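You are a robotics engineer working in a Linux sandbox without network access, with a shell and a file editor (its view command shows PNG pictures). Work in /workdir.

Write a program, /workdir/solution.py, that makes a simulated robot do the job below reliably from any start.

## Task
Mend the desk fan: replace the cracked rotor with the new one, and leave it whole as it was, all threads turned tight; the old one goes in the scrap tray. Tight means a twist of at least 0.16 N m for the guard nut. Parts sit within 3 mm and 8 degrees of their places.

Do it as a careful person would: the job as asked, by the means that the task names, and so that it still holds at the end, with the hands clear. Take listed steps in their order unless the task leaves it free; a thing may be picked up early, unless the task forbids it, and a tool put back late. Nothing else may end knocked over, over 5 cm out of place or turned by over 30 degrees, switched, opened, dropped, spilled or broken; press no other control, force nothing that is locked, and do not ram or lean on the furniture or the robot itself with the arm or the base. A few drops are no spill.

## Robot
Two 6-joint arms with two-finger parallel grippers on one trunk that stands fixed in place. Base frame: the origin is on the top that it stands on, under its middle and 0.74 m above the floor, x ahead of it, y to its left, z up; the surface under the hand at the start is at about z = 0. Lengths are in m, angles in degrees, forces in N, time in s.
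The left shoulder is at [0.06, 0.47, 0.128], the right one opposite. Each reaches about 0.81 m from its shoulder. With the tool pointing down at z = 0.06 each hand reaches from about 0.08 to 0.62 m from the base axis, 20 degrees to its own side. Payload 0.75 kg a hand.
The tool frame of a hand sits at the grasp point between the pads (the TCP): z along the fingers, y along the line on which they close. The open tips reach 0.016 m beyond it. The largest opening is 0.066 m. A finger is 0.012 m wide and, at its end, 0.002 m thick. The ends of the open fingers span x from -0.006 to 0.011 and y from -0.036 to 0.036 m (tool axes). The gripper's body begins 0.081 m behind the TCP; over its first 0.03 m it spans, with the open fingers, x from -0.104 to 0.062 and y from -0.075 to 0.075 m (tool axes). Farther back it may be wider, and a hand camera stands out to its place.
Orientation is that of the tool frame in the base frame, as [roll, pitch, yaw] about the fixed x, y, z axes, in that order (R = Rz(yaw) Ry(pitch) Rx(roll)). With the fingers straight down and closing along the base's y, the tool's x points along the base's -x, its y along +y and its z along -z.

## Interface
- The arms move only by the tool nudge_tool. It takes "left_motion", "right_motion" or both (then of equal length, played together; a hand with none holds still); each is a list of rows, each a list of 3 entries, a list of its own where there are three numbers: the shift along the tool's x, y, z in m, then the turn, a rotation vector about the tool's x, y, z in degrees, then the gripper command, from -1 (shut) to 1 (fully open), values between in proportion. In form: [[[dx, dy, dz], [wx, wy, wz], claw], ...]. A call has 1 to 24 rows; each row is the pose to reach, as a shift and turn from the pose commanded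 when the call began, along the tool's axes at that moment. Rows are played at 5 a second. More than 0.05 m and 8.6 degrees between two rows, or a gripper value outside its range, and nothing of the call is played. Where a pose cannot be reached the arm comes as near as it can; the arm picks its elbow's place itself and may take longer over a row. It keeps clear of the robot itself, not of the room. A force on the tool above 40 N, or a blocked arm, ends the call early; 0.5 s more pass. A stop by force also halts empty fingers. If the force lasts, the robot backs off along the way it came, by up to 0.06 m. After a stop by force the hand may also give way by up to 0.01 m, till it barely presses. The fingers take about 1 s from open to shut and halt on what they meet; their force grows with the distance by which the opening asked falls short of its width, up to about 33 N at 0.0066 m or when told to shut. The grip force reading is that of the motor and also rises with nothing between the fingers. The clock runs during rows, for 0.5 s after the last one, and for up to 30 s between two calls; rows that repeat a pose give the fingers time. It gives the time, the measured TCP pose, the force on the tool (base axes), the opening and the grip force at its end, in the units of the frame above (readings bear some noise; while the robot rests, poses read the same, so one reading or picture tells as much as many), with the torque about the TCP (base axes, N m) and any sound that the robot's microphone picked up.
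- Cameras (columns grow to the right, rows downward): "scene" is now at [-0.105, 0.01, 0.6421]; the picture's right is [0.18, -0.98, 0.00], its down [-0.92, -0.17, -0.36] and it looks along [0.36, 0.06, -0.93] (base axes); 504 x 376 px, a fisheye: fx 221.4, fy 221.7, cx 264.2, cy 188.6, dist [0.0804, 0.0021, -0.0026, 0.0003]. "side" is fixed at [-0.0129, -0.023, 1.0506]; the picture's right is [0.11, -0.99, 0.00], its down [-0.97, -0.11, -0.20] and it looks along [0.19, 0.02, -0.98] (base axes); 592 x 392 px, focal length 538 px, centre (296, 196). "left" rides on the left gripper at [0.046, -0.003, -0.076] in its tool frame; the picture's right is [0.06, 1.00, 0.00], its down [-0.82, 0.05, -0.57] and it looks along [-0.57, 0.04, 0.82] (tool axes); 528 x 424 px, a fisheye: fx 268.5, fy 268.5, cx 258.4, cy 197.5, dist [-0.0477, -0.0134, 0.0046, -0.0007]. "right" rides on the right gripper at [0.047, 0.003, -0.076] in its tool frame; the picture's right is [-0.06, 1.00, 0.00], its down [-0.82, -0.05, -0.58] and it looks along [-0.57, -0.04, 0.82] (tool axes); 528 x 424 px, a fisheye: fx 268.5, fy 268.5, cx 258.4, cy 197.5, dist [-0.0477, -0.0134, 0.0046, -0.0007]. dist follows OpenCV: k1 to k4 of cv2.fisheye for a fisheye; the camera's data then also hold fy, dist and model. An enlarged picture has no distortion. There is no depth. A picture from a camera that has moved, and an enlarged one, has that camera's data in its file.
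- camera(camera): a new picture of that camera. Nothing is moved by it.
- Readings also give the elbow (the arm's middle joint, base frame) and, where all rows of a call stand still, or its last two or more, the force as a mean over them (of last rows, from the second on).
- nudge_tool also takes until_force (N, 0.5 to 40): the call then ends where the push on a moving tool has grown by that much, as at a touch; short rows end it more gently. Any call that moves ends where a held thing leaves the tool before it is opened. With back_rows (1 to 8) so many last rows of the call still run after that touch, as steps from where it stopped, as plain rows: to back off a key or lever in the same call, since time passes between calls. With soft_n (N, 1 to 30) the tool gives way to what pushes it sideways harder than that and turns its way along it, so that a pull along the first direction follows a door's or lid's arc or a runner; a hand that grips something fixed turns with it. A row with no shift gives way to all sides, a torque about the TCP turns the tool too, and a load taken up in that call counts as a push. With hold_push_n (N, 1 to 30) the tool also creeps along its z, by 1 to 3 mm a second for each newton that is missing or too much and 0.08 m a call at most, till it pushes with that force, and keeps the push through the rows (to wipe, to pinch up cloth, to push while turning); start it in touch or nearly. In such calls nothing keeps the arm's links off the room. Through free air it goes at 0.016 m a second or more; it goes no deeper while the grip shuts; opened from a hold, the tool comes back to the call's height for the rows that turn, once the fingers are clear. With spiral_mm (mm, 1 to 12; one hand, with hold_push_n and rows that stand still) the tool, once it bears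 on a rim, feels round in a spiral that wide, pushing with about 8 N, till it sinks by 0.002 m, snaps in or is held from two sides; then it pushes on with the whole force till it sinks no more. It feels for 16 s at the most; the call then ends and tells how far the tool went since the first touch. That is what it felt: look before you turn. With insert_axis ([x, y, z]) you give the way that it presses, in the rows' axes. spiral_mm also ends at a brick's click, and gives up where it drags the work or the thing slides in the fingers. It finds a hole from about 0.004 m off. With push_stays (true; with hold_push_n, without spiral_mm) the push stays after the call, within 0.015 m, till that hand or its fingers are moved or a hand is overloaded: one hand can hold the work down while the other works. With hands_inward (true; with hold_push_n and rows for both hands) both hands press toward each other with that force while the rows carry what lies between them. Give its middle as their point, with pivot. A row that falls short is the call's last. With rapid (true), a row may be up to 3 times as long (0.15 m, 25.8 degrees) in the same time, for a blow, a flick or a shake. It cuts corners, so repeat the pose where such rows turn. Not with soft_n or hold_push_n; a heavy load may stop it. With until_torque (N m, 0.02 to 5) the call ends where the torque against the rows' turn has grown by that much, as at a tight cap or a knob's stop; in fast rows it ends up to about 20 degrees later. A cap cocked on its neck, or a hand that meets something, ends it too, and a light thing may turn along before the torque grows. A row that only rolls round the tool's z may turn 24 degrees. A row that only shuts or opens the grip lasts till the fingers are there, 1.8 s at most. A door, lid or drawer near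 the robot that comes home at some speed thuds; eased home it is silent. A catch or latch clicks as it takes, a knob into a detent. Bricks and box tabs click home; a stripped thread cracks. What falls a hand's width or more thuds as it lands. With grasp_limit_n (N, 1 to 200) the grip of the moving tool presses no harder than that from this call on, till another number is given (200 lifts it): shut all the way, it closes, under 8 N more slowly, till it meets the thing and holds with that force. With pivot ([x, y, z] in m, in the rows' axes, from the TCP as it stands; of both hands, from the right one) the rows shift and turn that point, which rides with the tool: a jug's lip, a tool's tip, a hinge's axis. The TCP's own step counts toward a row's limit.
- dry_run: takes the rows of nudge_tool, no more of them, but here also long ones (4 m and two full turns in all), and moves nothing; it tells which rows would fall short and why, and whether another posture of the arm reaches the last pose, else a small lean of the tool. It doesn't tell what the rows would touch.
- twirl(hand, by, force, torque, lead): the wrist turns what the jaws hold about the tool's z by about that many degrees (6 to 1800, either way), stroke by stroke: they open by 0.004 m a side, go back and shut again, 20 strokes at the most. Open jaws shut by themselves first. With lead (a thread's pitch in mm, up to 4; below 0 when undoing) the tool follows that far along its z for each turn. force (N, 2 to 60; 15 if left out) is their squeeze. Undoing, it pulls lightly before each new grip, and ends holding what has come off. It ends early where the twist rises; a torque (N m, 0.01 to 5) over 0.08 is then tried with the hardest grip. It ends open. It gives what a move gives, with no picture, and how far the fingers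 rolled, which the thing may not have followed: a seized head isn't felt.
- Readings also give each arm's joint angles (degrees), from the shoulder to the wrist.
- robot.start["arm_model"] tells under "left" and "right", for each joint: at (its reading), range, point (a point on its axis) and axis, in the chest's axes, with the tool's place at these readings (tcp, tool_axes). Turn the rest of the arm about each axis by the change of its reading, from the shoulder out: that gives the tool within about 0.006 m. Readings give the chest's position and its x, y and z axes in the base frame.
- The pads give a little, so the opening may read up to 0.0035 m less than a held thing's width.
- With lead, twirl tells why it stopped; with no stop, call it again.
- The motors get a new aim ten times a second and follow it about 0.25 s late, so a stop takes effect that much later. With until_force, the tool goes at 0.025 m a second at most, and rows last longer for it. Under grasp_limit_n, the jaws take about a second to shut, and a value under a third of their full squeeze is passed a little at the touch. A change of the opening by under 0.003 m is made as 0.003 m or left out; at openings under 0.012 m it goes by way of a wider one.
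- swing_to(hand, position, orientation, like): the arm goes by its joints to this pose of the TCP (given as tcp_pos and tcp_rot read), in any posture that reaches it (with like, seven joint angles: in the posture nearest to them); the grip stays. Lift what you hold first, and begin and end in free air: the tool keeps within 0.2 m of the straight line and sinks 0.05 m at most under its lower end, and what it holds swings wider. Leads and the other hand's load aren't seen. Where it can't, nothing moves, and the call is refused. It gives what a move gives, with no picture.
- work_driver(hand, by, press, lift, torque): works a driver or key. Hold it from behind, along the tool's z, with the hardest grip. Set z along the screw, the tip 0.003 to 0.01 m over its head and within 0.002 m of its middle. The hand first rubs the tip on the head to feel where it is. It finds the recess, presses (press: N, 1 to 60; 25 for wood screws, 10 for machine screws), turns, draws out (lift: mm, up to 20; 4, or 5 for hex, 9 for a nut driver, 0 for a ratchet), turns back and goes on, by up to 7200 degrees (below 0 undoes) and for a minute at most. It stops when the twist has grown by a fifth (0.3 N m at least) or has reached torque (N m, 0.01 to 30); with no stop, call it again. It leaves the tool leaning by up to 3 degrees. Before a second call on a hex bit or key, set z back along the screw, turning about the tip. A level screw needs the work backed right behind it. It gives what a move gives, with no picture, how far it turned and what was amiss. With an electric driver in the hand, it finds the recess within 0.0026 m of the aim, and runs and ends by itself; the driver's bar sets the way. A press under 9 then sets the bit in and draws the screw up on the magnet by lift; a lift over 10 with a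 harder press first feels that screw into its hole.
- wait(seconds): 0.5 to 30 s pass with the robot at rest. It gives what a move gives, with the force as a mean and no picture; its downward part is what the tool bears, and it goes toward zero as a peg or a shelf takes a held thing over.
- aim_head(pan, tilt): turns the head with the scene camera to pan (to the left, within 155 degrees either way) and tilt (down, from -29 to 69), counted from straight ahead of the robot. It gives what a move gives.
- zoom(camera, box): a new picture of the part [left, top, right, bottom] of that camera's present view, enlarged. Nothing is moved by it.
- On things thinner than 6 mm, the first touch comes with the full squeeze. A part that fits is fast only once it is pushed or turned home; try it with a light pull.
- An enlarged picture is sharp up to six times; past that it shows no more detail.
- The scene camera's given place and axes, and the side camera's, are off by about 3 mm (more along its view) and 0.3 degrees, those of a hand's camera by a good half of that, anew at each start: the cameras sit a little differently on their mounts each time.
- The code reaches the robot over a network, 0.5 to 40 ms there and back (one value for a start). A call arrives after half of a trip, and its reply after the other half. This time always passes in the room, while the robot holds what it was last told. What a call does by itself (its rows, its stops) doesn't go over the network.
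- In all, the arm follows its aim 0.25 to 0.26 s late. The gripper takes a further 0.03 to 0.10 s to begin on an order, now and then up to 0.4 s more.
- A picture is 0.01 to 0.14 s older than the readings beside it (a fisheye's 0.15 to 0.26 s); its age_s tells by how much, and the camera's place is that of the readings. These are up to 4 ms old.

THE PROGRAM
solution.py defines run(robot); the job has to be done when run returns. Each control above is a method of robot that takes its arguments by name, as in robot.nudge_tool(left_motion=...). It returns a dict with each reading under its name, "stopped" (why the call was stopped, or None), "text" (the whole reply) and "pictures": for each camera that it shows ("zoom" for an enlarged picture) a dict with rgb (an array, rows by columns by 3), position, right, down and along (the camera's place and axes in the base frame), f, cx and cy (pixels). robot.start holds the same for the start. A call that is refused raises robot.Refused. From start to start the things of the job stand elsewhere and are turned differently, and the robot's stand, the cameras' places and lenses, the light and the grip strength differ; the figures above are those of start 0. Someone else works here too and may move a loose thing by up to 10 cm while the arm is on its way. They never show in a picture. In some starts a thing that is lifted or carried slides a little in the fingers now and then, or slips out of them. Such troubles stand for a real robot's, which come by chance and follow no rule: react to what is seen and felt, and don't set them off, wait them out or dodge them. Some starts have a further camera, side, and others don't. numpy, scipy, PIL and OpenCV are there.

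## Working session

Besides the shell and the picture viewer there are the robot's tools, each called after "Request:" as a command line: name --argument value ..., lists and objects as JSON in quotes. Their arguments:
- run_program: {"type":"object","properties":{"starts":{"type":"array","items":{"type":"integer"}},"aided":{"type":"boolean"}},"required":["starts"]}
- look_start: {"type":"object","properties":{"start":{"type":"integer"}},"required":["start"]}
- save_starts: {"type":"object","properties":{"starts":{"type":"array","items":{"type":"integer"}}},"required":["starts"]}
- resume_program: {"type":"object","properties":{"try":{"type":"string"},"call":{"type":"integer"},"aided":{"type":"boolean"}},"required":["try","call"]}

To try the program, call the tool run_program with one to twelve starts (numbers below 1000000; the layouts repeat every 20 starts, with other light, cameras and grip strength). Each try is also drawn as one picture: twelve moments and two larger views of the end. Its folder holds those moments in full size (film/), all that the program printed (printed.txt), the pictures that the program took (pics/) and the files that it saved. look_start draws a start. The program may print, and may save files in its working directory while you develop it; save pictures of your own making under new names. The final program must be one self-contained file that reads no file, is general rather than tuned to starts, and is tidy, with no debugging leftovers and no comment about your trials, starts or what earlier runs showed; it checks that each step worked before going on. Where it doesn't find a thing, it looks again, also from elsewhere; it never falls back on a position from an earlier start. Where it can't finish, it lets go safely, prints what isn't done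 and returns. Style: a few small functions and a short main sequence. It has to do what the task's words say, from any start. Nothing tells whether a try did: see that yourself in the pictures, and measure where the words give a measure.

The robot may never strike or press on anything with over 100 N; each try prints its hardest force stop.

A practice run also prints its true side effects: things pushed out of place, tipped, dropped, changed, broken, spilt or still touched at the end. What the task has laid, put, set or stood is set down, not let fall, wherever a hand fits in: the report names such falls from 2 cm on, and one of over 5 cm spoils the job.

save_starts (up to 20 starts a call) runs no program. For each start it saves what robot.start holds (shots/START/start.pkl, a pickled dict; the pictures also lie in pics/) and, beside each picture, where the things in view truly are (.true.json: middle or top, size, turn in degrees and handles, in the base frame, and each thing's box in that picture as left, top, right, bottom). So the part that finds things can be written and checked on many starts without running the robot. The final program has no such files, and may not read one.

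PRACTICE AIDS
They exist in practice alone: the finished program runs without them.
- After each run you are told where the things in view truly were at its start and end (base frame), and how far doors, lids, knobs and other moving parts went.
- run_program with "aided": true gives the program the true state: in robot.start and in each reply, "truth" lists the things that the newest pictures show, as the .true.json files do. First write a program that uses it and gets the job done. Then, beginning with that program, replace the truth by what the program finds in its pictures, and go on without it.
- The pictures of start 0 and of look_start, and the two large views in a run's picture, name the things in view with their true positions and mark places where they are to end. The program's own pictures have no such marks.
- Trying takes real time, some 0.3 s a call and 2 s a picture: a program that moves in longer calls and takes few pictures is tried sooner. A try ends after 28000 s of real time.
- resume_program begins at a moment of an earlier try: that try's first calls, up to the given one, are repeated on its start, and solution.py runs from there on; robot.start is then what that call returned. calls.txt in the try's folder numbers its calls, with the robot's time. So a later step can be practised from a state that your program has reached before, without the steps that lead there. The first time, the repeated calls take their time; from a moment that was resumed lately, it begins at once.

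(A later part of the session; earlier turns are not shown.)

```bash
cd /workdir && cat src/2_vision.py
```

```text
# ---------------------------------------------------------------- Pictures

GREY, YELLOW, BLUE, PALE, BRIGHT, RED, DARK = range(7)


def tones(r, g, b):
    """A map for each of these colours, one below the other, that drops by about 1 where that colour ends."""
    grey = 0.6 * np.min([r, g, b], 0) - np.max([r, g, b], 0)
    return np.vstack([grey / 45, (np.minimum(r, g) - b) / 72, (b - g) / 35, (r + g) / 100, (r + g + b) / 150, (r - g) / 40, -g / 70])


def is_mat(r, g, b):
    return (g > 1.2 * r) & (g > 40) & (b < 1.13 * g) & (b > 0.75 * g)


def is_paper(r, g, b):
    return (r > 130) & (g < 1.2 * r) & (b > 0.8 * r)


class View:
    """A picture with its camera, white-balanced on the mat; hand is the one that carries the camera."""

    def __init__(self, picture, hand=None, gain=None):
        self.eye = np.array(picture['position'])
        self.axes = np.array([picture['right'], picture['down'], picture['along']])
        self.focal = np.array([picture['f'], picture.get('fy', picture['f'])])
        self.centre = np.array([picture['cx'], picture['cy']])
        self.fisheye = picture['dist'] if picture.get('model') == 'fisheye' else None
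        self.hand = hand
        if hand:
            self.tool, self.opening, self.eye = hand.at, hand.opening, apply(hand.at, hand.eye)
            self.axes = self.axes @ (hand.as_read(hand.at) @ inv(hand.at))[:3, :3]
        rgb = picture['rgb'].astype(np.float32)
        if gain is None:
            mat = rgb[is_mat(*rgb.transpose(2, 0, 1))]
            gain = [105, 165, 160] / np.median(mat, 0) if len(mat) > 500 else np.ones(3)
        self.gain = gain
        self.rgb = (rgb * gain).astype(np.float32)
        self.tones = tones(*cv2.split(self.rgb))
        self.size = np.array(rgb.shape[1::-1])

    def bent(self, angle):
        return angle * np.polyval([*self.fisheye[::-1], 1], angle**2)

    def pixels(self, points):
        q = (np.asarray(points) - self.eye) @ self.axes.T
        if self.fisheye is None:
            return self.centre + self.focal * q[..., :2] / np.maximum(q[..., 2:], 1e-6)
        r = norm(q[..., :2], axis=-1, keepdims=True) + 1e-12
        return self.centre + self.focal * q[..., :2] / r * self.bent(np.arctan2(r, q[..., 2:]))

    def sample(self, pixels, colours):
        """The tones of these colours at these pixels."""
        u, v = cv2.split(np.clip(pixels, 0, self.size - 1).astype(np.float32))
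        return cv2.remap(self.tones, u, v + np.float32(self.size[1] * colours), cv2.INTER_LINEAR)

    def shows(self, points):
        """Which points are in the picture and not behind the fingers."""
        uv = self.pixels(points)
        inside = np.all((uv > 4) & (uv < self.size - 5), -1)
        if not self.hand:
            return inside
        if self.fisheye is not None:
            inside &= norm(uv - self.centre, axis=-1) < 0.93 * self.focal[0]
        eye = apply(inv(self.tool), self.eye)
        ray = apply(inv(self.tool), points) - eye
        slope = ray / np.maximum(-ray[..., :1], 1e-6)
        front, back = eye + slope * (eye[0] - 0.006), eye + slope * (eye[0] + 0.009)
        outside = np.maximum(np.abs(front[..., 1]) - self.opening / 2, 0)
        finger = (np.abs(back[..., 1]) > self.opening / 2 - 0.002) & (front[..., 2] < np.maximum(0.025 - 0.8 * outside, -0.005))
        return inside & ~finger & (front[..., 2] > -0.062)


CELL = 0.003
TABLE = np.stack(np.meshgrid(np.arange(-0.21, 0.68, CELL), np.arange(-0.68, 0.68, CELL), [0.0], indexing='ij'), -1)[:, :, 0]


def distances(point):
    return norm(TABLE[..., :2] - point[:2], axis=-1)


def plan_view(view, colour, level):
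    """Where that colour is seen on a level plane, as a mask over TABLE."""
    points = TABLE + UP * level
    plan = cv2.remap(view.rgb, view.pixels(points).astype(np.float32), None, cv2.INTER_LINEAR)
    return (colour(*cv2.split(plan)) & view.shows(points)).astype(np.uint8)


def patches(view, part, floor):
    """Poses for the part on a floor at that height: at the clearest patches that have its colour and about its size,
    and are not printed."""
    def share(colour, blur):
        mask = plan_view(view, colour, floor + part.level).astype(np.float32)
        return cv2.GaussianBlur(mask, (0, 0), blur * part.size / CELL)
    score = share(part.colour, 0.33) - share(part.colour, 0.67)
    peaks = score == cv2.dilate(score, np.ones((int(part.size / CELL) | 1,) * 2))
    peaks &= (score > 0.07) & (share(is_paper, 1) < 0.42)
    return [pose(point + UP * (floor + part.rest)) @ spin(-90) for point in TABLE[peaks][np.argsort(-score[peaks])[:6]]]


# ---------------------------------------------------------------- Outlines of the parts
# An outline is a table of edge points: position, tangent, outward direction and the colour inside.

STUD, PITCH, THREAD = 0.09, 0.001, 2180  # the studs: m from the middle, m a turn, and degrees from tight to free


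def edge_table(points, tangents, outward, colour):
    return np.hstack([points, *(np.zeros((len(points), 1)) + c for c in (tangents, outward, colour))])


def circle(radius, z, colour, count, side=1):
    a = (np.arange(count) + 0.5) * 2 * np.pi / count
    outward = np.stack([np.cos(a), np.sin(a), 0 * a], 1)
    return edge_table(outward * radius + UP * z, np.cross(UP, outward), side * outward, colour)


def line(a, b, outward, colour, count):
    a, along = np.array(a), np.subtract(b, a)
    return edge_table(a + np.outer((np.arange(count) + 0.5) / count, along), along / norm(along), outward, colour)


def facing(edges, eye):
    return np.sum(edges[:, 6:9] * (eye - edges[:, :3]), 1) > 0


def slab(edges, thickness, eye, bevel=0.0):
    """The silhouette of a plate with these top edges: of a side that faces the eye, the lower edge shows."""
    edges = edges.copy()
    edges[:, 2] -= np.where(facing(edges, eye), thickness - bevel, bevel)
    side = np.cross(edges[:, 3:6], eye - edges[:, :3])
    side *= np.sign(np.sum(side * edges[:, 6:9], 1, keepdims=True)) / norm(side, axis=1, keepdims=True)
    edges[:, :3] += bevel * (side - edges[:, 6:9])
    return edges


def lugs(z, colour):
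    ends = [line((0.1022 * s, -0.01, z), (0.1022 * s, 0.01, z), (s, 0, 0), colour, 7) for s in (-1, 1)]
    sides = [line((0.081 * s, 0.0119 * t, z), (0.1 * s, 0.0119 * t, z), (0, t, 0), colour, 7) for s in (-1, 1) for t in (-1, 1)]
    return np.vstack(ends + sides)


def drum(eye, radius, bottom, top):
    """The silhouette of a yellow cylinder round the z axis, from any side."""
    rims, ends = np.vstack([circle(radius, z, YELLOW, int(3700 * radius)) for z in (bottom, top)]), np.repeat([-1, 1], int(3700 * radius))
    shown = facing(rims, eye) != (ends * (eye[2] - rims[:, 2]) > 0)
    rims[:, 8] = ends
    across, count = radius * np.cross(UP, eye) / norm(eye[:2]), int(800 * (top - bottom) * (norm(eye[:2]) / norm(eye))**4)
    return np.vstack([rims[shown], *(line(side + UP * bottom, side + UP * top, side / radius, YELLOW, count) for side in (across, -across))])


def beside(edges, eye, radius, bottom, top):
    """The edge points that are seen neither before nor behind that cylinder."""
    rays = edges[:, :3] + np.linspace(-0.02, 0.02, 41)[:, None, None] * (edges[:, :3] - eye) / norm(eye)
    return edges[~np.any((norm(rays[..., :2], axis=-1) < radius + 0.0005) & (rays[..., 2] > bottom) & (rays[..., 2] < top), 0)]


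def nut_edges(eye):
    disc, skirt = (0.01315, 0.005, 0.015), (0.0078, 0.0, 0.005)
    mouth = (0.0031, 0.0153) if eye[2] > 0 else (0.0034, 0.0015)
    bore = circle(*mouth, YELLOW, 16 * (abs(eye[2]) > 0.4 * norm(eye)), -1)
    return np.vstack([beside(drum(eye, *disc), eye, *skirt), beside(drum(eye, *skirt), eye, *disc), bore])


def guard_edges(eye):
    rim = circle(0.075, 0, GREY, 120)
    return slab(np.vstack([rim[np.abs(rim[:, 1]) > 0.016], circle(0.0704, 0, GREY, 100, -1), lugs(0, GREY)]), 0.004, eye)


def housing_edges(eye):
    rim, inner = circle(0.0753, -0.004, BLUE, 120), circle(0.0716, -0.004, BRIGHT, 200, -1)
    rim[facing(rim, eye), 9:] = BRIGHT
    return np.vstack([rim[np.abs(rim[:, 1]) > 0.016], inner[facing(inner, eye)], slab(lugs(-0.004, BLUE), 0.008, eye, 0.0015)])


def blade_edges():
    """The three blades' borders, from knots of radius (mm), angle and height (mm)."""
    knots = np.array([(20, -27.6, 0.6), (34, -28.7, 0.6), (48, -27, 0.7), (61.5, -21.4, 0.9), (64.4, 12, 6),
                      (64.3, 43, 10.1), (57.3, 73.3, 13.8), (45, 62.5, 13.3), (33, 54.4, 13.3), (20, 48.2, 13)])
    borders = []
    for first, t in ((0, np.linspace(0.2, 0.85, 9)), (3, np.linspace(0.15, 0.97, 22)), (6, np.linspace(0.05, 0.75, 9))):
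        curve = np.polyfit(np.linspace(0, 1, 4), knots[first:first + 4], 3)[::-1]
        r, a, z = np.polynomial.polynomial.polyval([t, t + 0.001], curve)
        for b in np.radians([a, a + 120, a + 240]):
            p, q = np.stack([r * np.cos(b), r * np.sin(b), z], -1) / 1000
            along = (q - p) / norm(q - p, axis=1, keepdims=True)
            borders.append(edge_table(p, along, np.cross(along, UP), PALE))
    return np.vstack(borders)


def tray_edges(eye):
    sides = [(turn(UP * a)[:, 0], turn(UP * a)[:, 1]) for a in (0, 90, 180, 270)]
    rim = [line(0.088 * n - 0.07 * t + 0.03 * UP, 0.088 * n + 0.07 * t + 0.03 * UP, n, RED, 20) for n, t in sides]
    return slab(np.vstack(rim), 0.03, eye)


def hidden(edges, eye, disc, radius):
    """Which edge points lie behind a disc with that pose."""
    a, b = apply(inv(disc), eye), apply(inv(disc), edges[:, :3])
    return (norm(a + (b - a) * a[2] / (a[2] - b[:, 2:]), axis=1) < radius) & (b[:, 2] < 0)


def rotor_edges(eye):
    return BLADES[~hidden(BLADES, eye, pose(UP * 0.028), 0.019)]


BLADES = blade_edges()
FINGERS = np.vstack([line(np.multiply(a, (1, s, 1)), np.multiply(b, (1, s, 1)), np.multiply(outward, (1, s, 1)), DARK, count)
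                     for s in (-1, 1) for a, b, outward, count in (
                         ((-0.0013, 0.033, 0.0135), (-0.0111, 0.033, -0.043), (0, -1, 0), 14),
                         ((0.0, 0.033, 0.0163), (0.007, 0.033, 0.0163), (0, -1, 0), 5),
                         ((0.0096, 0.0352, 0.014), (0.017, 0.043, -0.016), (1, 0, 0), 12))])

# A part shows in a plan view as a patch of some colour, level and size, whose middle is within slack of its own.
# period is that of its symmetry (0 if round), rest the height of its origin when it stands on the mat, grip the
# height of the TCP over that origin, and width what the fingers read on it.
Part = namedtuple('Part', 'name edges colour level size slack period rest grip width', defaults=(0.0, 0.0, 0.0))
NUT = Part('nut', nut_edges, lambda r, g, b: (r > b + 55) & (g > b + 40) & (b < 0.6 * r),
           0.012, 0.026, 0.012, 0, 0.0, 0.0225, 0.0246)
GUARD = Part('guard', guard_edges, lambda r, g, b: (g < 140) & (g < r + 42) & (r < g + 15) & (b < g + 15),
             0.006, 0.15, 0.02, 180, 0.004, 0.020, 0.0344)
NEW_ROTOR = Part('new rotor', rotor_edges, lambda r, g, b: (r > 165) & (np.abs(r - b) < 35),
                 0.01, 0.125, 0.02, 120, 0.0, 0.0335, 0.0324)
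OLD_ROTOR = NEW_ROTOR._replace(name='cracked rotor', colour=lambda r, g, b: (r > b + 30) & (g > b + 15) & (b > 0.5 * r))
HOUSING = Part('fan', housing_edges, lambda r, g, b: (b > g + 15) | (g < r + 42) & (r < g + 35) & (b < 160),
               0.08, 0.17, 0.035, 180, 0.099)
COVERED_FAN = HOUSING._replace(edges=guard_edges)
TRAY = Part('scrap tray', tray_edges, lambda r, g, b: r > g + 50, 0.02, 0.2, 0.025, 90)


def behind(part, disc, radius):
    """The part without the edges that a disc hides; disc is its pose in the part's frame."""
    def edges(eye):
        table = part.edges(eye)
        return table[~hidden(table, eye, disc, radius)]
    return part._replace(edges=edges)


def placed(part, T):
    """The part with its outline moved to T."""
    def edges(eye):
        table = part.edges(apply(inv(T), eye))
        return np.hstack([apply(T, table[:, :3]), table[:, 3:6] @ T[:3, :3].T, table[:, 6:9] @ T[:3, :3].T, table[:, 9:]])
    return part._replace(edges=edges)


def about(part, x):
    """The part with its origin moved to the stud at x."""
    return placed(part, pose((-x, 0, 0)))


def with_nut(part, x, height):
    """The part with a nut on the stud at x, at that height over its seat."""
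    rest, nut = behind(part, pose((x, 0, height + 0.01)), 0.017), placed(NUT, pose((x, 0, height)))
    return part._replace(edges=lambda eye: np.vstack([rest.edges(eye), nut.edges(eye)]))


def tipped(degrees):
    return pose(rotation=turn([degrees, 0, 0])) @ pose(-UP * 0.01)


# A nut lies upright, on its edge or on its head, each a quarter turn on from the last.
NUT_LIES = [NUT, placed(NUT, tipped(90))._replace(period=360, rest=0.013, grip=0.012),
            placed(NUT, tipped(180))._replace(rest=0.005, grip=0.015)]


# ---------------------------------------------------------------- Fitting outlines to a picture

FAIR, GOOD = 0.42, 0.55  # the share of an outline that has to fit: where the part is expected, and where it is sought
BROAD = 0.1  # the size from which an outline shows a part's tilt


def seen_edges(view, T, outline):
    """The visible edge points, with their pixels and their outward normals in the picture."""
    edges = outline(apply(inv(T), view.eye))
    edges = edges[view.shows(apply(T, edges[:, :3]))]
    uv, along, out = (view.pixels(apply(T, edges[:, :3] + 1e-4 * d)) for d in (0, edges[:, 3:6], edges[:, 6:9]))
    normals = (along - uv)[:, ::-1] * [1, -1] / (norm(along - uv, axis=1, keepdims=True) + 1e-12)
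    return edges, uv, normals * np.sign(np.sum(normals * (out - uv), 1, keepdims=True))


def nearest_steps(view, uv, normals, colours, reach):
    """How far along each normal the expected colour step lies (px), and how strong it is."""
    steps = np.arange(-reach - 1.5, reach + 1.6, 0.5)
    across, along = uv[:, None] + normals[:, None] * steps[:, None], (normals[:, ::-1] * [1, -1])[:, None]
    profile = sum(view.sample(across + s * along, colours) for s in (-1, 0, 1)) / 3
    drop, steps = profile[:, :-4] - profile[:, 4:], steps[2:-2]
    peak = (drop[:, 1:-1] >= drop[:, :-2]) & (drop[:, 1:-1] > drop[:, 2:])
    best = 1 + np.argmax(np.minimum(drop[:, 1:-1], 1.5) * peak * (1 - 0.4 * (steps[1:-1] / reach)**2), 1)
    rows = np.arange(len(uv))
    a, b, c = (drop[rows, best + i] for i in (-1, 0, 1))
    return steps[best] + 0.25 * (a - c) / np.minimum(a - 2 * b + c, -1e-6), b * peak[rows, best - 1]


def refine(view, T, outline, spread, prior, reaches=(8, 6, 4, 3, 2, 2)):
    """The pose near T whose outline fits best, held to prior within spread, and which of its edge points fit."""
    trust = 1 / np.asarray(spread)**2
    for reach in reaches:
        edges, uv, normals = seen_edges(view, T, outline)
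        if len(edges) < 12:
            return T, np.zeros(1)
        shift, strength = nearest_steps(view, uv, normals, edges[:, 9:], reach)
        J = np.stack([np.sum((view.pixels(apply(moved(T, step), edges[:, :3])) - uv) * normals, 1) / step.sum()
                      for step in np.diag([1e-4] * 3 + [0.05] * 3)], 1)
        x = np.zeros(6)
        for scale in np.geomspace(reach, max(0.5, reach / 4), 6):
            weight = np.clip(2 * strength - 0.3, 0, 1) / (1 + ((shift - J @ x) / scale)**2)**2
            x = np.linalg.solve(J.T * weight @ J + np.diag(trust), J.T * weight @ shift - trust * offset(T, prior))
        T = moved(T, x)
    DEBUG.update(uv=uv, n=normals, shift=shift, miss=shift - J @ x, strength=strength, edges=edges, sd=np.sqrt(np.diag(inv(J.T * weight @ J + np.diag(trust)))))  #DEV
    return T, (np.abs(shift - J @ x) < 1) & (strength > 0.25)


def best_shift(view, T, outline, span):
    """The level shift of T, up to span, that lays its outline best on the picture: (score, pose)."""
    edges, _, normals = seen_edges(view, T, outline)
    if len(edges) < 12:
        return -1.0, T
    every = 1 + len(edges) // 120
    edges, normals = edges[::every], normals[::every]
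    steps = np.linspace(-span, span, 1 + 2 * int(np.ceil(span * view.focal[0] / (3 * norm(T[:3, 3] - view.eye)))))
    shifts = np.stack(np.meshgrid(steps, steps, [0.0]), -1).reshape(-1, 3)
    uv = view.pixels(apply(T, edges[:, :3]) + shifts[:, None])
    contrast = view.sample(uv - 2 * normals, edges[:, 9]) - view.sample(uv + 2 * normals, edges[:, 9])
    scores = np.clip(contrast, -0.5, 1).sum(1) * every
    return scores.max(), pose(shifts[scores.argmax()]) @ T


def fit(view, part, guess, span, yaw_span=0, rise=0.006, tilt=3.0):
    """The part's pose within about span, yaw_span, rise and tilt of guess, and the quality of the fit (0 to 1)."""
    yaws = np.linspace(-yaw_span, yaw_span, 1 + 2 * min(yaw_span // 3, 15)) if part.period else [0]
    spread = [span, span, rise] + [tilt if part.size > BROAD else 0.1] * 2 + [4 if part.period else 0.1]
    fits = [refine(view, guess, part.edges, spread, guess, (4, 3, 2, 2))]
    for z in np.linspace(-rise, rise, 3 if rise < 0.008 else 7):
        starts = sorted((best_shift(view, above(guess, z) @ spin(yaw), part.edges, span) for yaw in yaws), key=lambda s: -s[0])
        fits += [refine(view, T, part.edges, spread, pose(guess[:3, 3], T[:3, :3])) for _, T in starts[:2]]
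    log_fit(view, part, guess, fits, spread)  #DEV
    T, fitting = max(fits, key=lambda found: found[1].sum() - ((found[0] - guess)[2, 3] / rise)**2)
    return T, fitting.mean()
```

```bash
cd /workdir && cat src/4_bench.py
```

```text
# ---------------------------------------------------------------- The bench as a whole

NUT_ROOM, LEANING_ROOM, GUARD_ROOM = 0.06, 0.095, 0.125
LEVEL, TILTS = [np.zeros(3)], [turn(UP * way) @ [18, 0, 0] for way in range(0, 360, 60)]


class Bench:
    """The two hands, where the things were last seen, and how far the work has got."""

    def __init__(self, robot):
        self.robot = robot
        self.hands = self.left, self.right = Hand(robot, 'left'), Hand(robot, 'right')
        self.left.other, self.right.other = self.right, self.left
        self.fan = self.home = None
        self.on_fan = {'cracked rotor', -STUD, STUD}
        self.undone = {-STUD: 0, STUD: 0}

    def height(self, x):
        """How far the nut on the stud at x stands over its seat."""
        return PITCH * np.clip(self.undone[x], 0, THREAD) / 360

    def outline(self, part=COVERED_FAN, studs=(-STUD, STUD)):
        """The fan with the nuts that are on these studs."""
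        for x in self.on_fan.intersection(studs):
            part = with_nut(part, x, self.height(x))
        return part

    def hand_at(self, x):
        return self.right if x > 0 else self.left

    def nearer_hand(self, T):
        return min(self.hands, key=lambda hand: hand.reach(T))

    def park(self):
        for hand in self.hands:
            hand.park()

    def sync(self):
        for hand in self.hands:
            hand.sync()

    def scene(self, pan=0, tilt=62):
        self.robot.aim_head(pan=pan, tilt=tilt)
        return View(self.robot.camera(camera='scene')['pictures']['scene'])

    def views(self):
        """Ever more pictures of the bench: from the head, then from the free hands."""
        self.park()
        for pan in (0, -35, 35):
            yield self.scene(pan)
        for hand in self.hands:
            if not hand.load:
                for heading, reach in ((30, 0.33), (60, 0.4), (85, 0.34)):
                    hand.lookout(heading, reach, 10)
                    yield hand.look()
                hand.park()

    def enlarged(self, view, T, radius):
        half = int(np.clip(view.focal[0] * radius / norm(T[:3, 3] - view.eye), 44, 150))
        u, v = np.clip(view.pixels(T[:3, 3]), half, view.size - half).astype(int).tolist()
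        reply = self.robot.zoom(camera=view.hand.side if view.hand else 'scene', box=[u - half, v - half, u + half, v + half])
        return View(reply['pictures']['zoom'], view.hand, view.gain)

    def match(self, view, shapes, place, tilts):
        """Which of these shapes of a part fits best near that place, at one of these tilts: (quality, shape, pose)."""
        close, found = self.enlarged(view, place, 0.11 + shapes[0].slack), []
        for shape, tilt in product(shapes, tilts):
            guess = pose((*place[:2, 3], max(place[2, 3], shape.rest)), turn(tilt)) @ spin(bearing(place[:, 0]))
            T, quality = fit(close, shape, guess, shape.slack, shape.period // 2, *((0.0079, 12) if tilt.any() else (0.004, 1)))
            found.append((quality, shape, T if tilt.any() else pose((*T[:2, 3], guess[2, 3])) @ spin(bearing(T[:, 0]))))
        return max(found, key=lambda match: match[0])

    def places(self, view, part, hand):
        """Where the part's colour shows: loose on top of the fan, and on the mat, nearest to that hand first."""
        on_top = patches(view, part, HOUSING.rest) if part.grip else []
        nuts = [self.fan @ pose((x, 0, 0)) for x in self.on_fan.intersection((-STUD, STUD)) if on_top]
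        on_top = [T for T in on_top if apart(T, self.fan) < 0.11 and all(apart(T, nut) > 0.02 for nut in nuts)]
        return on_top + sorted(patches(view, part, 0), key=hand.reach if hand else len)

    def search(self, shapes, likely=(), hand=None):
        """Which of these shapes of a part is seen on the bench, and its pose. It is sought at the likely places and
        wherever its colour shows; a broad part that is loose may lie tilted."""
        part = shapes[0]
        rim = circle(part.size / 2, 0, DARK, 20)[:, :3]
        for view in self.views():
            places = [T for T in [*likely, *self.places(view, part, hand)] if view.shows(apply(T, rim)).mean() >= 0.9]
            for tilts, place in product([LEVEL, TILTS] if part.grip and part.size > BROAD else [LEVEL], places):
                quality, shape, T = self.match(view, shapes, place, tilts)
                if quality > GOOD:
                    self.park()
                    return shape, T
        raise Trouble(f'the {part.name} is not to be seen')

    def find(self, part, *likely):
        return self.search([part], likely)[1]

    def find_fan(self):
        """Finds the fan, with or without its guard."""
        self.sync()
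        fan = self.search([self.outline(COVERED_FAN), self.outline(HOUSING)], [] if self.fan is None else [self.fan])[1]
        along = [0, -1, 0, 0] if self.fan is None else self.fan[:, 0]
        self.fan = fan if fan[:, 0] @ along > 0 else fan @ spin(180)
        self.home = self.fan if self.home is None else self.home

    def free_spot(self, hand, radius, helper=None):
        """A pose on the mat with that much room round it, handy for the hand, within the helper's reach and well clear
        of tall things. A spot for a nut leaves room for the guard."""
        mat = cv2.morphologyEx(plan_view(self.scene(), is_mat, 0), cv2.MORPH_CLOSE, np.ones((3, 3)))
        to_things, to_back = (cv2.distanceTransform(np.ascontiguousarray(m), cv2.DIST_L2, 5) * CELL
                              for m in (mat, np.maximum.accumulate(mat[::-1])[::-1]))
        to_fan, to_pole = distances(self.fan[:, 3]), distances(np.zeros(2))
        back = (to_back == 0) & (to_fan > 0.2) & (np.abs(TABLE[..., 1]) < 0.33)
        self.left.free_ahead = self.right.free_ahead = TABLE[back, 0].min(initial=0.6)
        log('  free ahead %.3f' % hand.free_ahead)  #DEV
        for hand, radius in [(self.nearer_hand(self.fan), GUARD_ROOM)] * (radius == NUT_ROOM) + [(hand, radius)]:
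            reach, far = distances(hand.shoulder), distances((helper or hand).shoulder)
            margin = np.min([to_things - radius, to_back - 0.15, to_fan - 0.215, to_pole - 0.18, TABLE[..., 0],
                             reach - 0.28, 0.5 - reach, 0.6 - far], 0)
            best = np.unravel_index(np.argmax(np.minimum(margin, 0.01) - 0.02 * (to_pole + to_fan)), margin.shape)
            to_things = np.minimum(to_things, distances(TABLE[best]) - radius + 0.02)
            log('  spot', f1(TABLE[best] * 1000), 'margin %.3f' % margin[best])  #DEV
        if margin[best] < -0.025:
            raise Trouble('there is no room on the mat')
        return pose(TABLE[best])
```

```bash
cd /workdir && cat src/5_steps.py
```

```text
# ---------------------------------------------------------------- Handling

SEATED = 90  # a nut that stops with more degrees than this to go has snagged
TIGHT = 0.27  # the twist to read on a nut: 0.16 N m, the wrist's friction and a margin
SEAT = pose(UP * -0.034)  # the rotor's pose in the fan's frame
FOOT = 0.06  # the radius of the fan's foot
FARTHEST = 0.54  # from its shoulder, of a hand that stands upright over the fan
BULK = np.array([*product(np.linspace(-0.104, 0.062, 5), (-0.075, 0, 0.075), [-0.066]), (0, 0.03, 0.01), (0, -0.03, 0.01)])  # of a gripper
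PROBES = np.array([(0, 0, 0), (1, 0, 0), (-0.5, 0.87, 0), (-0.5, -0.87, 0)])  # the ways to feel for a fit


def close_in(hand, part, T, goal, heights):
    """Brings the load, or the empty tool, down by these heights over goal, which is given in the part's frame.
    Gives the part's pose as measured on the way."""
    level = part.size > BROAD and tilt_of(T) < 3
    hand.travel(above(T @ goal, heights[0]))
    T = hand.measure(part, T, 0.025, 12, 0.012, 4)
    if level:
        T = hand.level_by(T)
    for height in heights[1:]:
        hand.settle(above(T @ goal, height), 0.0007 + height / 20)
        T = hand.measure(part, T)
    return T


def grasp_of(part, lean=0):
    """The tool's pose on a part, in that part's frame."""
    return pose(UP * (part.grip - 0.016)) @ hand_down(90, lean) @ pose((-0.002, 0, -0.016))


def take(hand, part, T, grasp):
    hand.spread(part.width + 0.022)
    T = close_in(hand, part, T, grasp, (0.06, 0.02))
    hand.settle(T @ grasp)
    hand.shut(part.width)
    hand.carry(part, T)
    hand.lift(0.02)
    hand.check_load()


def pick_up(hand, part, T, lean=0):
    askew = hand.heading(T) - bearing(T[:, 1])
    rest = wrapped(askew, part.period)
    take(hand, part, T @ spin(askew - rest), spin(0 if part is GUARD else rest) @ grasp_of(part, lean))


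def set_down(hand, spot, holder=None):
    """Stands the load on spot. A part that is to hold it there is measured on the way."""
    T = hand.facing(above(spot, hand.load.rest))
    hand.travel(above(T, 0.046))
    if holder:
        T[:2, 3] = hand.measure(holder, spot, 0.02, 6, 0.012, 4)[:2, 3]
        hand.settle(above(T, 0.046), 0.004)
    hand.check_load()
    hand.settle(above(T, 0.024), 0.004)
    hand.touch_down()
    log('  down', f1(offset(hand.at @ hand.held, T) * K6), hand.force)  #DEV
    hand.release()
    watch(hand, True)  #DEV


def fetch(bench, hand, part, T, seat, lean=0):
    """Picks up the part at T for its seat in the open fan, and gives the fan's pose. The part will hide the fan, so
    the empty hand measures that first."""
    hand.spread(OPEN)
    fan = close_in(hand, HOUSING, bench.fan, seat @ grasp_of(part, lean), (0.06, 0.03))
    tilt = hand.tilt
    pick_up(hand, part, T, lean)
    hand.set_tilt(tilt)
    return fan


def clear_away(bench):
    """Lets go of the fan, stands what the hands carry on the mat, and parks them."""
    for hand in bench.hands:
        if hand.load and abs(hand.opening - hand.load.width) > 0.004:
            hand.unload()
        if hand.at[2, 3] < LOW and hand.load:
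            hand.relax()
            hand.lift(0.03)
        elif hand.at[2, 3] < LOW:
            hand.release()
    bench.sync()
    for hand in bench.hands:
        if hand.load:
            set_down(hand, bench.free_spot(hand, GUARD_ROOM if hand.load.size > BROAD else NUT_ROOM))
            hand.park()


def land(hand, part, T, goal, height, stalls, doubt=0.0):
    """Lowers the load from that height onto goal, and gives the part's pose. If the load is seen to rest aside or too
    high, it is lowered anew, off to one side by doubt."""
    hand.heard = set()
    for aside, probe in zip((0.0015, 0.0018, 0.0021, 0.0024), doubt * PROBES):
        hand.settle(above(T @ goal, height + 0.003), 0.0012)
        T = hand.measure(part, T, rise=0.001, tilt=0.3)
        hand.settle(above(T @ goal @ pose(probe), height), 0.0007)
        for high in (0.0025, 0.0035, 0.0045):
            hand.touch_down(stalls)
            if 'snap' in hand.heard:
                return T
            hand.check_load()
            gap = (hand.at @ hand.held - T @ goal)[2, 3]
            log('  gap %.1f' % (gap * 1000))  #DEV
            if gap < high:
                T = hand.measure(part, above(T, gap - 0.0006), rise=0.0003, tilt=0.3)
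                log('  misfit', f1((inv(T @ goal) @ hand.at @ hand.held)[:3, 3] * 1000), hand.force)  #DEV
                watch(hand, True)  #DEV
                if apart(hand.at @ hand.held, T @ goal) < aside + doubt:
                    return T
                break
    raise Trouble(f'the {hand.load.name} does not go on')


# ---------------------------------------------------------------- The fan's place

def slide_fan(bench, step):
    """Shifts and turns the covered fan by the guard's knob."""
    hand, grasp = bench.nearer_hand(bench.fan), grasp_of(GUARD)
    hand.spread(GUARD.width + 0.022)
    hand.settle(close_in(hand, bench.outline(), bench.fan, grasp, (0.06, 0.02)) @ grasp)
    hand.shut(GUARD.width)
    end = moved(hand.at, step)
    for _ in range(2):
        hand.follow([moved(hand.aim, offset(end, hand.at) * [1, 1, 0, 0, 0, 1])], 0.004)
        log('  slid', f1(step * K6), f1(offset(hand.at, end) * K6), hand.force)  #DEV
        watch(hand, True)  #DEV
    hand.release()
    bench.find_fan()


def draw_near(bench):
    """Slides the fan as little as need be, if a hand could not stand upright on a stud or on the knob."""
    def beyond(fan):
        return max(bench.nearer_hand(fan).reach(fan), *(bench.hand_at(x).reach(fan @ pose((x, 0, 0))) for x in (-STUD, STUD))) - FARTHEST
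    if beyond(bench.fan) > 0:
        steps = [np.array([0.007 * x, 0.007 * y, 0, 0, 0, 4 * a]) for x, y, a in product(range(-4, 5), repeat=3)]
        slide_fan(bench, min(steps, key=lambda s: 5 * max(beyond(moved(bench.fan, s)), -0.015) + norm([*s[:2], s[5] / 600])))


def put_back(bench):
    """Slides the fan back toward where it stood, if the work has moved it much."""
    step = offset(bench.home, bench.fan)
    if norm(step[:2]) > 0.025 or abs(step[5]) > 15:
        slide_fan(bench, 0.7 * step)
    bench.park()


# ---------------------------------------------------------------- The nuts
# A lug's frame is the fan's, moved to the stud.

def lift_off(bench, hand, x, lug):
    """Lifts the nut in the fingers and carries it; but if the fan is seen to hang on, puts it back."""
    part, start, aim = behind(about(bench.outline(studs=[-x]), x), pose(UP * 0.016), 0.016), hand.at, hand.aim
    lug = pose((*start[:2, 3], lug[2, 3]), lug[:3, :3])
    hand.lift(0.026)
    view, rise = hand.look(), (hand.at - start)[2, 3]
    tipped = pose((*hand.at[:2, 3], lug[2, 3] + rise), lug[:3, :3] @ turn([0, -np.sign(x) * np.degrees(rise / (STUD + FOOT)), 0]))
    standing, hanging = (fit(view, part, T, 0.01, 18, 0.004, 3)[1] for T in (lug, tipped))
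    log('  behind', 'standing %.2f hanging %.2f' % (standing, hanging))  #DEV
    watch(hand, True)  #DEV
    if hanging > max(standing, FAIR):
        hand.follow([aim], 0.004)
        raise Trouble('the nut is still on its thread')
    hand.carry(NUT, hand.at @ inv(pose(UP * NUT.grip) @ hand_down(0)))
    bench.on_fan.remove(x)


def reach_nut(bench, hand, x):
    """Brings the open fingers round the nut on the stud at x; gives the pose of its lug."""
    grasp = pose(UP * (NUT.grip + bench.height(x))) @ hand_down(90)
    hand.spread(NUT.width + 0.02)
    lug = close_in(hand, about(bench.outline(), x), bench.fan @ pose((x, 0, 0)), grasp, (0.06, 0.025))
    if fit(hand.look(), NUT, above(lug, bench.height(x)), 0.004)[1] < FAIR:
        bench.on_fan.remove(x)
        raise Trouble('the nut is not on its stud')
    hand.settle(lug @ grasp, 0.003)
    return lug


def stroke(hand, degrees, rate=22, **options):
    """Centres on the nut, takes it with the wrist wound back, and turns it; above 0 does it up. Gives the turn made.
    Undoing, it pulls lightly, or the rising nut would rock the fan and walk it over the mat."""
    hand.relax()
    hand.spread(NUT.width + 0.013)
    nut = hand.at[:3, 3] - UP * NUT.grip
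    hand.follow([hand.raised(hand.aim, 2.5)])
    hand.wind((140 if degrees > 0 else -WOUND) - degrees)
    nut = hand.measure(NUT, pose(nut) @ spin(bearing(hand.at[:, 0])), 0.008)
    hand.settle(above(nut, NUT.grip) @ hand_down(180) @ pose(-ROLL_AXIS))
    hand.shut(NUT.width)
    if degrees < 0:
        hand.follow([hand.pushing(hand.aim, 6 * UP)])
    start = hand.wound
    hand.roll(degrees, rate, PITCH, **options)
    log('  stroke', '%.0f' % degrees, 'j7', hand.wound, 'twist %.2f' % hand.twist, f1(hand.at[:3, 3] * 1000), hand.opening, hand.force)  #DEV
    return hand.wound - start


def tighten(hand):
    """Turns on by small steps; whether the twist has come up to TIGHT."""
    for _ in range(15):
        hand.roll(2)
        log('  tighten', hand.wound, 'twist %.2f' % hand.twist, hand.opening)  #DEV
        if hand.twist > TIGHT:
            return True
    return False


def remove_nut(bench, x):
    hand = bench.hand_at(x)
    if x in bench.on_fan:
        draw_near(bench)
        spot = bench.free_spot(hand, NUT_ROOM)
        lug = reach_nut(bench, hand, x)
        for goal in np.arange(THREAD + 140, bench.undone[x] + 20, -2 * WOUND)[::-1]:
            bench.undone[x] -= stroke(hand, bench.undone[x] - goal)
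        bench.undone[x] = THREAD - 40
        lift_off(bench, hand, x, lug)
        set_down(hand, spot)
    if bench.search(NUT_LIES, hand=hand)[1][2, 3] > 0.05:
        stand_nut(bench, hand)


def handy(bench, hand, T):
    """Whether the tool at T suits the arm and keeps clear of the fan."""
    points = apply(T, BULK)
    clear = np.all((points[:, 2] > 0.105) | (norm(points[:, :2] - bench.fan[:2, 3], axis=1) > 0.105))
    return clear and hand.at_ease(T) and abs(wrapped(hand.heading(T) - bearing(-T[:, 0]))) < 140


def ways_to_take(bench, hand, lie, T):
    """The hand's grasps on a nut that lies so, each with the turn in which it can then let the nut go. Those that
    leave it nearest to upright come first."""
    yaws = (0, 180) if lie.period else np.add((0, 45, -45, 90, -90, 135, -135), hand.heading(T) - bearing(T[:, 1]))
    grasps = [(spin(yaw) @ grasp_of(lie, lean), lean) for lean in (0, 33, -33) for yaw in yaws]
    ways = [(hand, grasp, pose(rotation=(hand_down(0, end) @ inv(grasp))[:3, :3]))
            for grasp, lean in grasps if handy(bench, hand, T @ grasp) for end in (lean, 0, 47)]
    return sorted(ways, key=lambda way: round(tilt_of(way[2] @ tipped(90 * NUT_LIES.index(lie)))))


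def stand_nut(bench, hand):
    """Sees that a nut stands on the mat where the hand can take it from straight above; gives its pose and that grasp.
    One that has fallen over or is hard to reach is first moved to a free spot by either hand, and righted."""
    for _ in range(6):
        lie, T = bench.search(NUT_LIES, hand=hand)
        ways = ways_to_take(bench, hand, lie, T) or ways_to_take(bench, hand.other, lie, T)
        log('  lie', NUT_LIES.index(lie), f1(T[:3, 3] * 1000), ways and (ways[0][0].side, round(180 - tilt_of(ways[0][1])), round(tilt_of(ways[0][2] @ tipped(90 * NUT_LIES.index(lie))))))  #DEV
        if ways:
            helper, grasp, tip = ways[0]
            if helper is hand and lie is NUT and tilt_of(grasp) > 179 and T[2, 3] < 0.05:
                return T, grasp
            spot = bench.free_spot(hand, LEANING_ROOM, helper)
            take(helper, lie, T, grasp)
            helper.carry(placed(lie, tip), helper.at @ helper.held @ inv(tip))
            set_down(helper, spot)
        elif apart(T, bench.fan) < 0.14:
            slide_fan(bench, offset(bench.fan, T) * [1, 1, 0, 0, 0, 0] * 0.03 / apart(T, bench.fan))
        else:
            raise Trouble('the nut lies out of reach')
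    raise Trouble('the nut does not stay upright')


def start_nut(bench, hand, x):
    """Sets the nut that the hand carries on the stud at x, and gives it its first turn."""
    part, lug, tip = about(bench.outline(), x), bench.fan @ pose((x, 0, 0)), pose(UP * 0.006)
    across = hand.heading(lug) - bearing(lug[:, 1])
    lug = close_in(hand, part, lug, inv(lug) @ hand.facing(lug @ tip, [across]), (0.06, 0.03, 0.015))
    tip = inv(lug) @ hand.facing(lug @ tip, [-WOUND])
    hand.wind(-WOUND)
    lug = land(hand, part, lug, tip, 0.005, 1)
    hand.follow([hand.pushing(hand.aim, -2 * UP)], 0.003)
    centre = hand.held[:3, 3]
    hand.unload()
    bench.on_fan.add(x)
    bench.undone[x] = THREAD - 2 * WOUND
    hand.roll(WOUND - hand.wound, 8, PITCH, centre)
    return lug


def fit_nut(bench, x):
    hand = bench.hand_at(x)
    if x in bench.on_fan:
        draw_near(bench)
        lug = reach_nut(bench, hand, x)
    else:
        nut, grasp = stand_nut(bench, hand)
        draw_near(bench)
        take(hand, NUT, nut, grasp)
        lug = start_nut(bench, hand, x)
    while (turned := stroke(hand, 280, 12, until_torque=0.14)) > 270:
        bench.undone[x] -= turned
        if bench.undone[x] < -THREAD / 2:
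            bench.undone[x] = 0
            lift_off(bench, hand, x, lug)
            raise Trouble('the nut has missed its thread')
    bench.undone[x] -= turned
    tight = bench.undone[x] < SEATED and tighten(hand)
    log('  undone', bench.undone[x])  #DEV
    hand.release()
    watch(hand, True)  #DEV
    if bench.undone[x] > SEATED and turned < 140:
        bench.find_fan()
        remove_nut(bench, x)
    if not tight:
        raise Trouble('the nut does not get tight on its seat')


# ---------------------------------------------------------------- The guard

def remove_guard(bench):
    """Lays the guard flat on the mat, unless it lies there; gives its pose."""
    for _ in range(3):
        guard = bench.find(GUARD, bench.fan)
        if guard[2, 3] < 0.01:
            return guard
        hand = bench.nearer_hand(guard)
        spot = bench.free_spot(hand, GUARD_ROOM)
        take(hand, GUARD, guard, grasp_of(GUARD))
        set_down(hand, spot)
    raise Trouble('the guard does not stay on the mat')


def fit_guard(bench):
    guard = remove_guard(bench)
    hand = min(bench.hands, key=lambda hand: max(hand.reach(guard), hand.reach(bench.fan)))
    fan = fetch(bench, hand, GUARD, guard, np.eye(4))
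    hand.travel(above(fan, 0.05))
    hand.check_load()
    for probe in 0.001 * PROBES:
        hand.settle(above(fan, 0.03), 0.001)
        fan = hand.measure(HOUSING, fan, 0.004, 0, 0.001, 0.3)
        hand.settle(above(fan @ pose(probe), 0.015), 0.0007)
        hand.touch_down()
        hand.check_load()
        log('  rel', f1(offset(hand.at @ hand.held, fan) * K6), hand.force)  #DEV
        if (hand.at @ hand.held - fan)[2, 3] < 0.007:
            break
    else:
        raise Trouble('the guard stands on its studs')
    hand.release()
    guard = inv(fan) @ hand.measure(GUARD, fan, 0.01, 6, 0.01, 4)
    log('  rel', f1(offset(guard, np.eye(4)) * K6))  #DEV
    watch(hand, True)  #DEV
    if guard[2, 3] > 0.004 or tilt_of(guard) > 2:
        raise Trouble('the guard is not down over its studs')


# ---------------------------------------------------------------- The rotors

def pulling_grasps(bench):
    """The right hand's grasp on the housing's wall, clear of the lugs and the switch, and the left hand's on the hub."""
    wall, hub = pose((0.0725, -0.009, -0.019)) @ hand_down(90, -40) @ pose(-UP * 0.016), SEAT @ spin(-32) @ grasp_of(OLD_ROTOR, 25)
    pairs = [(spin(a) @ wall, spin(a) @ hub) for a in (-60, 30, -40, -120) if abs(wrapped(bearing(bench.fan[:, 0]) + a + 138)) < 48]
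    return min(pairs, key=lambda pair: sum(hand.lean_for(above(bench.fan @ T, 0.02))**2 for hand, T in zip((bench.right, bench.left), pair)))


def pull_rotor(bench):
    """The right hand pinches the housing's wall and bears down while the left draws the rotor off its shaft."""
    holder, puller = bench.right, bench.left
    wall, hub = pulling_grasps(bench)
    holder.spread(OPEN)
    fan = close_in(holder, HOUSING, bench.fan, wall, (0.06, 0.03))
    holder.spread(0.016)
    holder.settle(fan @ wall, 0.0015)
    holder.shut(0.004)
    watch(holder, True)  #DEV
    puller.spread(OLD_ROTOR.width + 0.02)
    fan = close_in(puller, HOUSING, bench.fan, hub, (0.07, 0.03))
    rotor = puller.measure(OLD_ROTOR, fan @ SEAT, 0.002, 60, 0.001, 0.5)
    puller.settle(fan @ hub)
    puller.shut(OLD_ROTOR.width)
    start, hold, pull, puller.heard = puller.at, holder.aim, puller.pushing(puller.aim, puller.force * [1, 1, 0]), set()
    for force in range(8, 50, 3):
        play({holder: [holder.pushing(hold, -min(force + 4, 17) * UP)] * 2, puller: [puller.pushing(pull, force * UP)] * 2})
        log('  pull', force, f1(offset(puller.at, start) * K6), puller.force, '|', f1(offset(holder.at, hold) * K6), holder.force)  #DEV
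        if 'pop' in puller.heard or (puller.at - start)[2, 3] > 0.015:
            break
    if 'pop' not in puller.heard:
        play({holder: [hold] * 3, puller: [pull] * 3})
        raise Trouble('the rotor does not come off')
    puller.carry(OLD_ROTOR, puller.at @ inv(start) @ rotor)
    bench.on_fan.remove('cracked rotor')
    puller.follow([above(pull, 0.03)], 0.01)
    log('  popped', f1(offset(puller.at, start) * K6), puller.force)  #DEV
    holder.release()
    holder.follow([holder.aim @ pose(-UP * 0.04)])
    puller.lift(start[2, 3] + 0.055 - puller.at[2, 3])
    puller.check_load()


def scrap_rotor(bench):
    hand, tray = bench.left, bench.find(TRAY)
    if 'cracked rotor' in bench.on_fan:
        pull_rotor(bench)
    elif apart(rotor := bench.find(OLD_ROTOR, above(bench.fan @ SEAT, 0.008)), tray) > 0.03:
        pick_up(hand, OLD_ROTOR, rotor)
    if hand.load:
        set_down(hand, tray, TRAY)
    if apart(bench.find(OLD_ROTOR), bench.find(TRAY)) > 0.03:
        raise Trouble('the cracked rotor is not in the tray')


def press_home(hand):
    start = hand.aim
    for force in range(3, 33, 3):
        if 'snap' in hand.heard:
            return
        hand.follow([hand.pushing(start, -force * UP)], 0.004)
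        log('  press', force, f1(offset(hand.at, start) * K6), hand.force)  #DEV
    raise Trouble('the rotor does not snap home')


def fit_rotor(bench):
    hand = bench.right
    if 'new rotor' in bench.on_fan:
        return
    seat = SEAT @ spin(hand.heading(bench.fan) - bearing(bench.fan[:, 1]))
    fan = fetch(bench, hand, NEW_ROTOR, bench.find(NEW_ROTOR, above(bench.fan @ SEAT, 0.008)), seat, np.clip(150 * (hand.reach(bench.fan) - 0.5), 0, 20))
    seat = inv(fan) @ hand.facing(fan @ SEAT)
    hand.travel(above(fan @ seat, 0.06))
    hand.check_load()
    hand.settle(above(fan @ seat, 0.04), 0.002)
    fan = hand.measure(HOUSING, fan, rise=0.002, tilt=0.5)
    try:
        land(hand, HOUSING, fan, seat, 0.023, 2, 0.002)
        press_home(hand)
    finally:
        if 'snap' in hand.heard:
            hand.unload()
            bench.on_fan.add('new rotor')
    hand.release()
    watch(hand, True)  #DEV


# ---------------------------------------------------------------- The job

STEPS = (('taking the right nut off', remove_nut, STUD), ('taking the left nut off', remove_nut, -STUD),
         ('taking the guard off', remove_guard), ('scrapping the cracked rotor', scrap_rotor),
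         ('fitting the new rotor', fit_rotor), ('fitting the guard', fit_guard),
         ('doing up the right nut', fit_nut, STUD), ('doing up the left nut', fit_nut, -STUD),
         ('leaving the fan in its place', put_back))


def works(bench, name, action, *details):
    try:
        action(bench, *details)
        return True
    except (Trouble, bench.robot.Refused) as trouble:
        print(f'Trouble in {name}: {trouble}')
        log('TROUBLE', name, trouble)  #DEV
        return False


def attempt(bench, name, step, *details):
    """Tries a step up to five times, each time with free hands and a new look at the fan."""
    for _ in range(5):
        if works(bench, name, Bench.find_fan) and works(bench, name, step, *details):
            return True
        any(works(bench, 'clearing away', clear_away) for _ in range(3))
    return False


def run(robot):
    bench = Bench(robot)
    first = restore(bench)  #DEV
    for done, step in enumerate(STEPS):
        if done < first: continue  #DEV
        snapshot(bench, done, step[0])  #DEV
        if not attempt(bench, *step):
            print('Not done:', ', '.join(name for name, *_ in STEPS[done:]))
            return
    print('The fan is mended.')
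```

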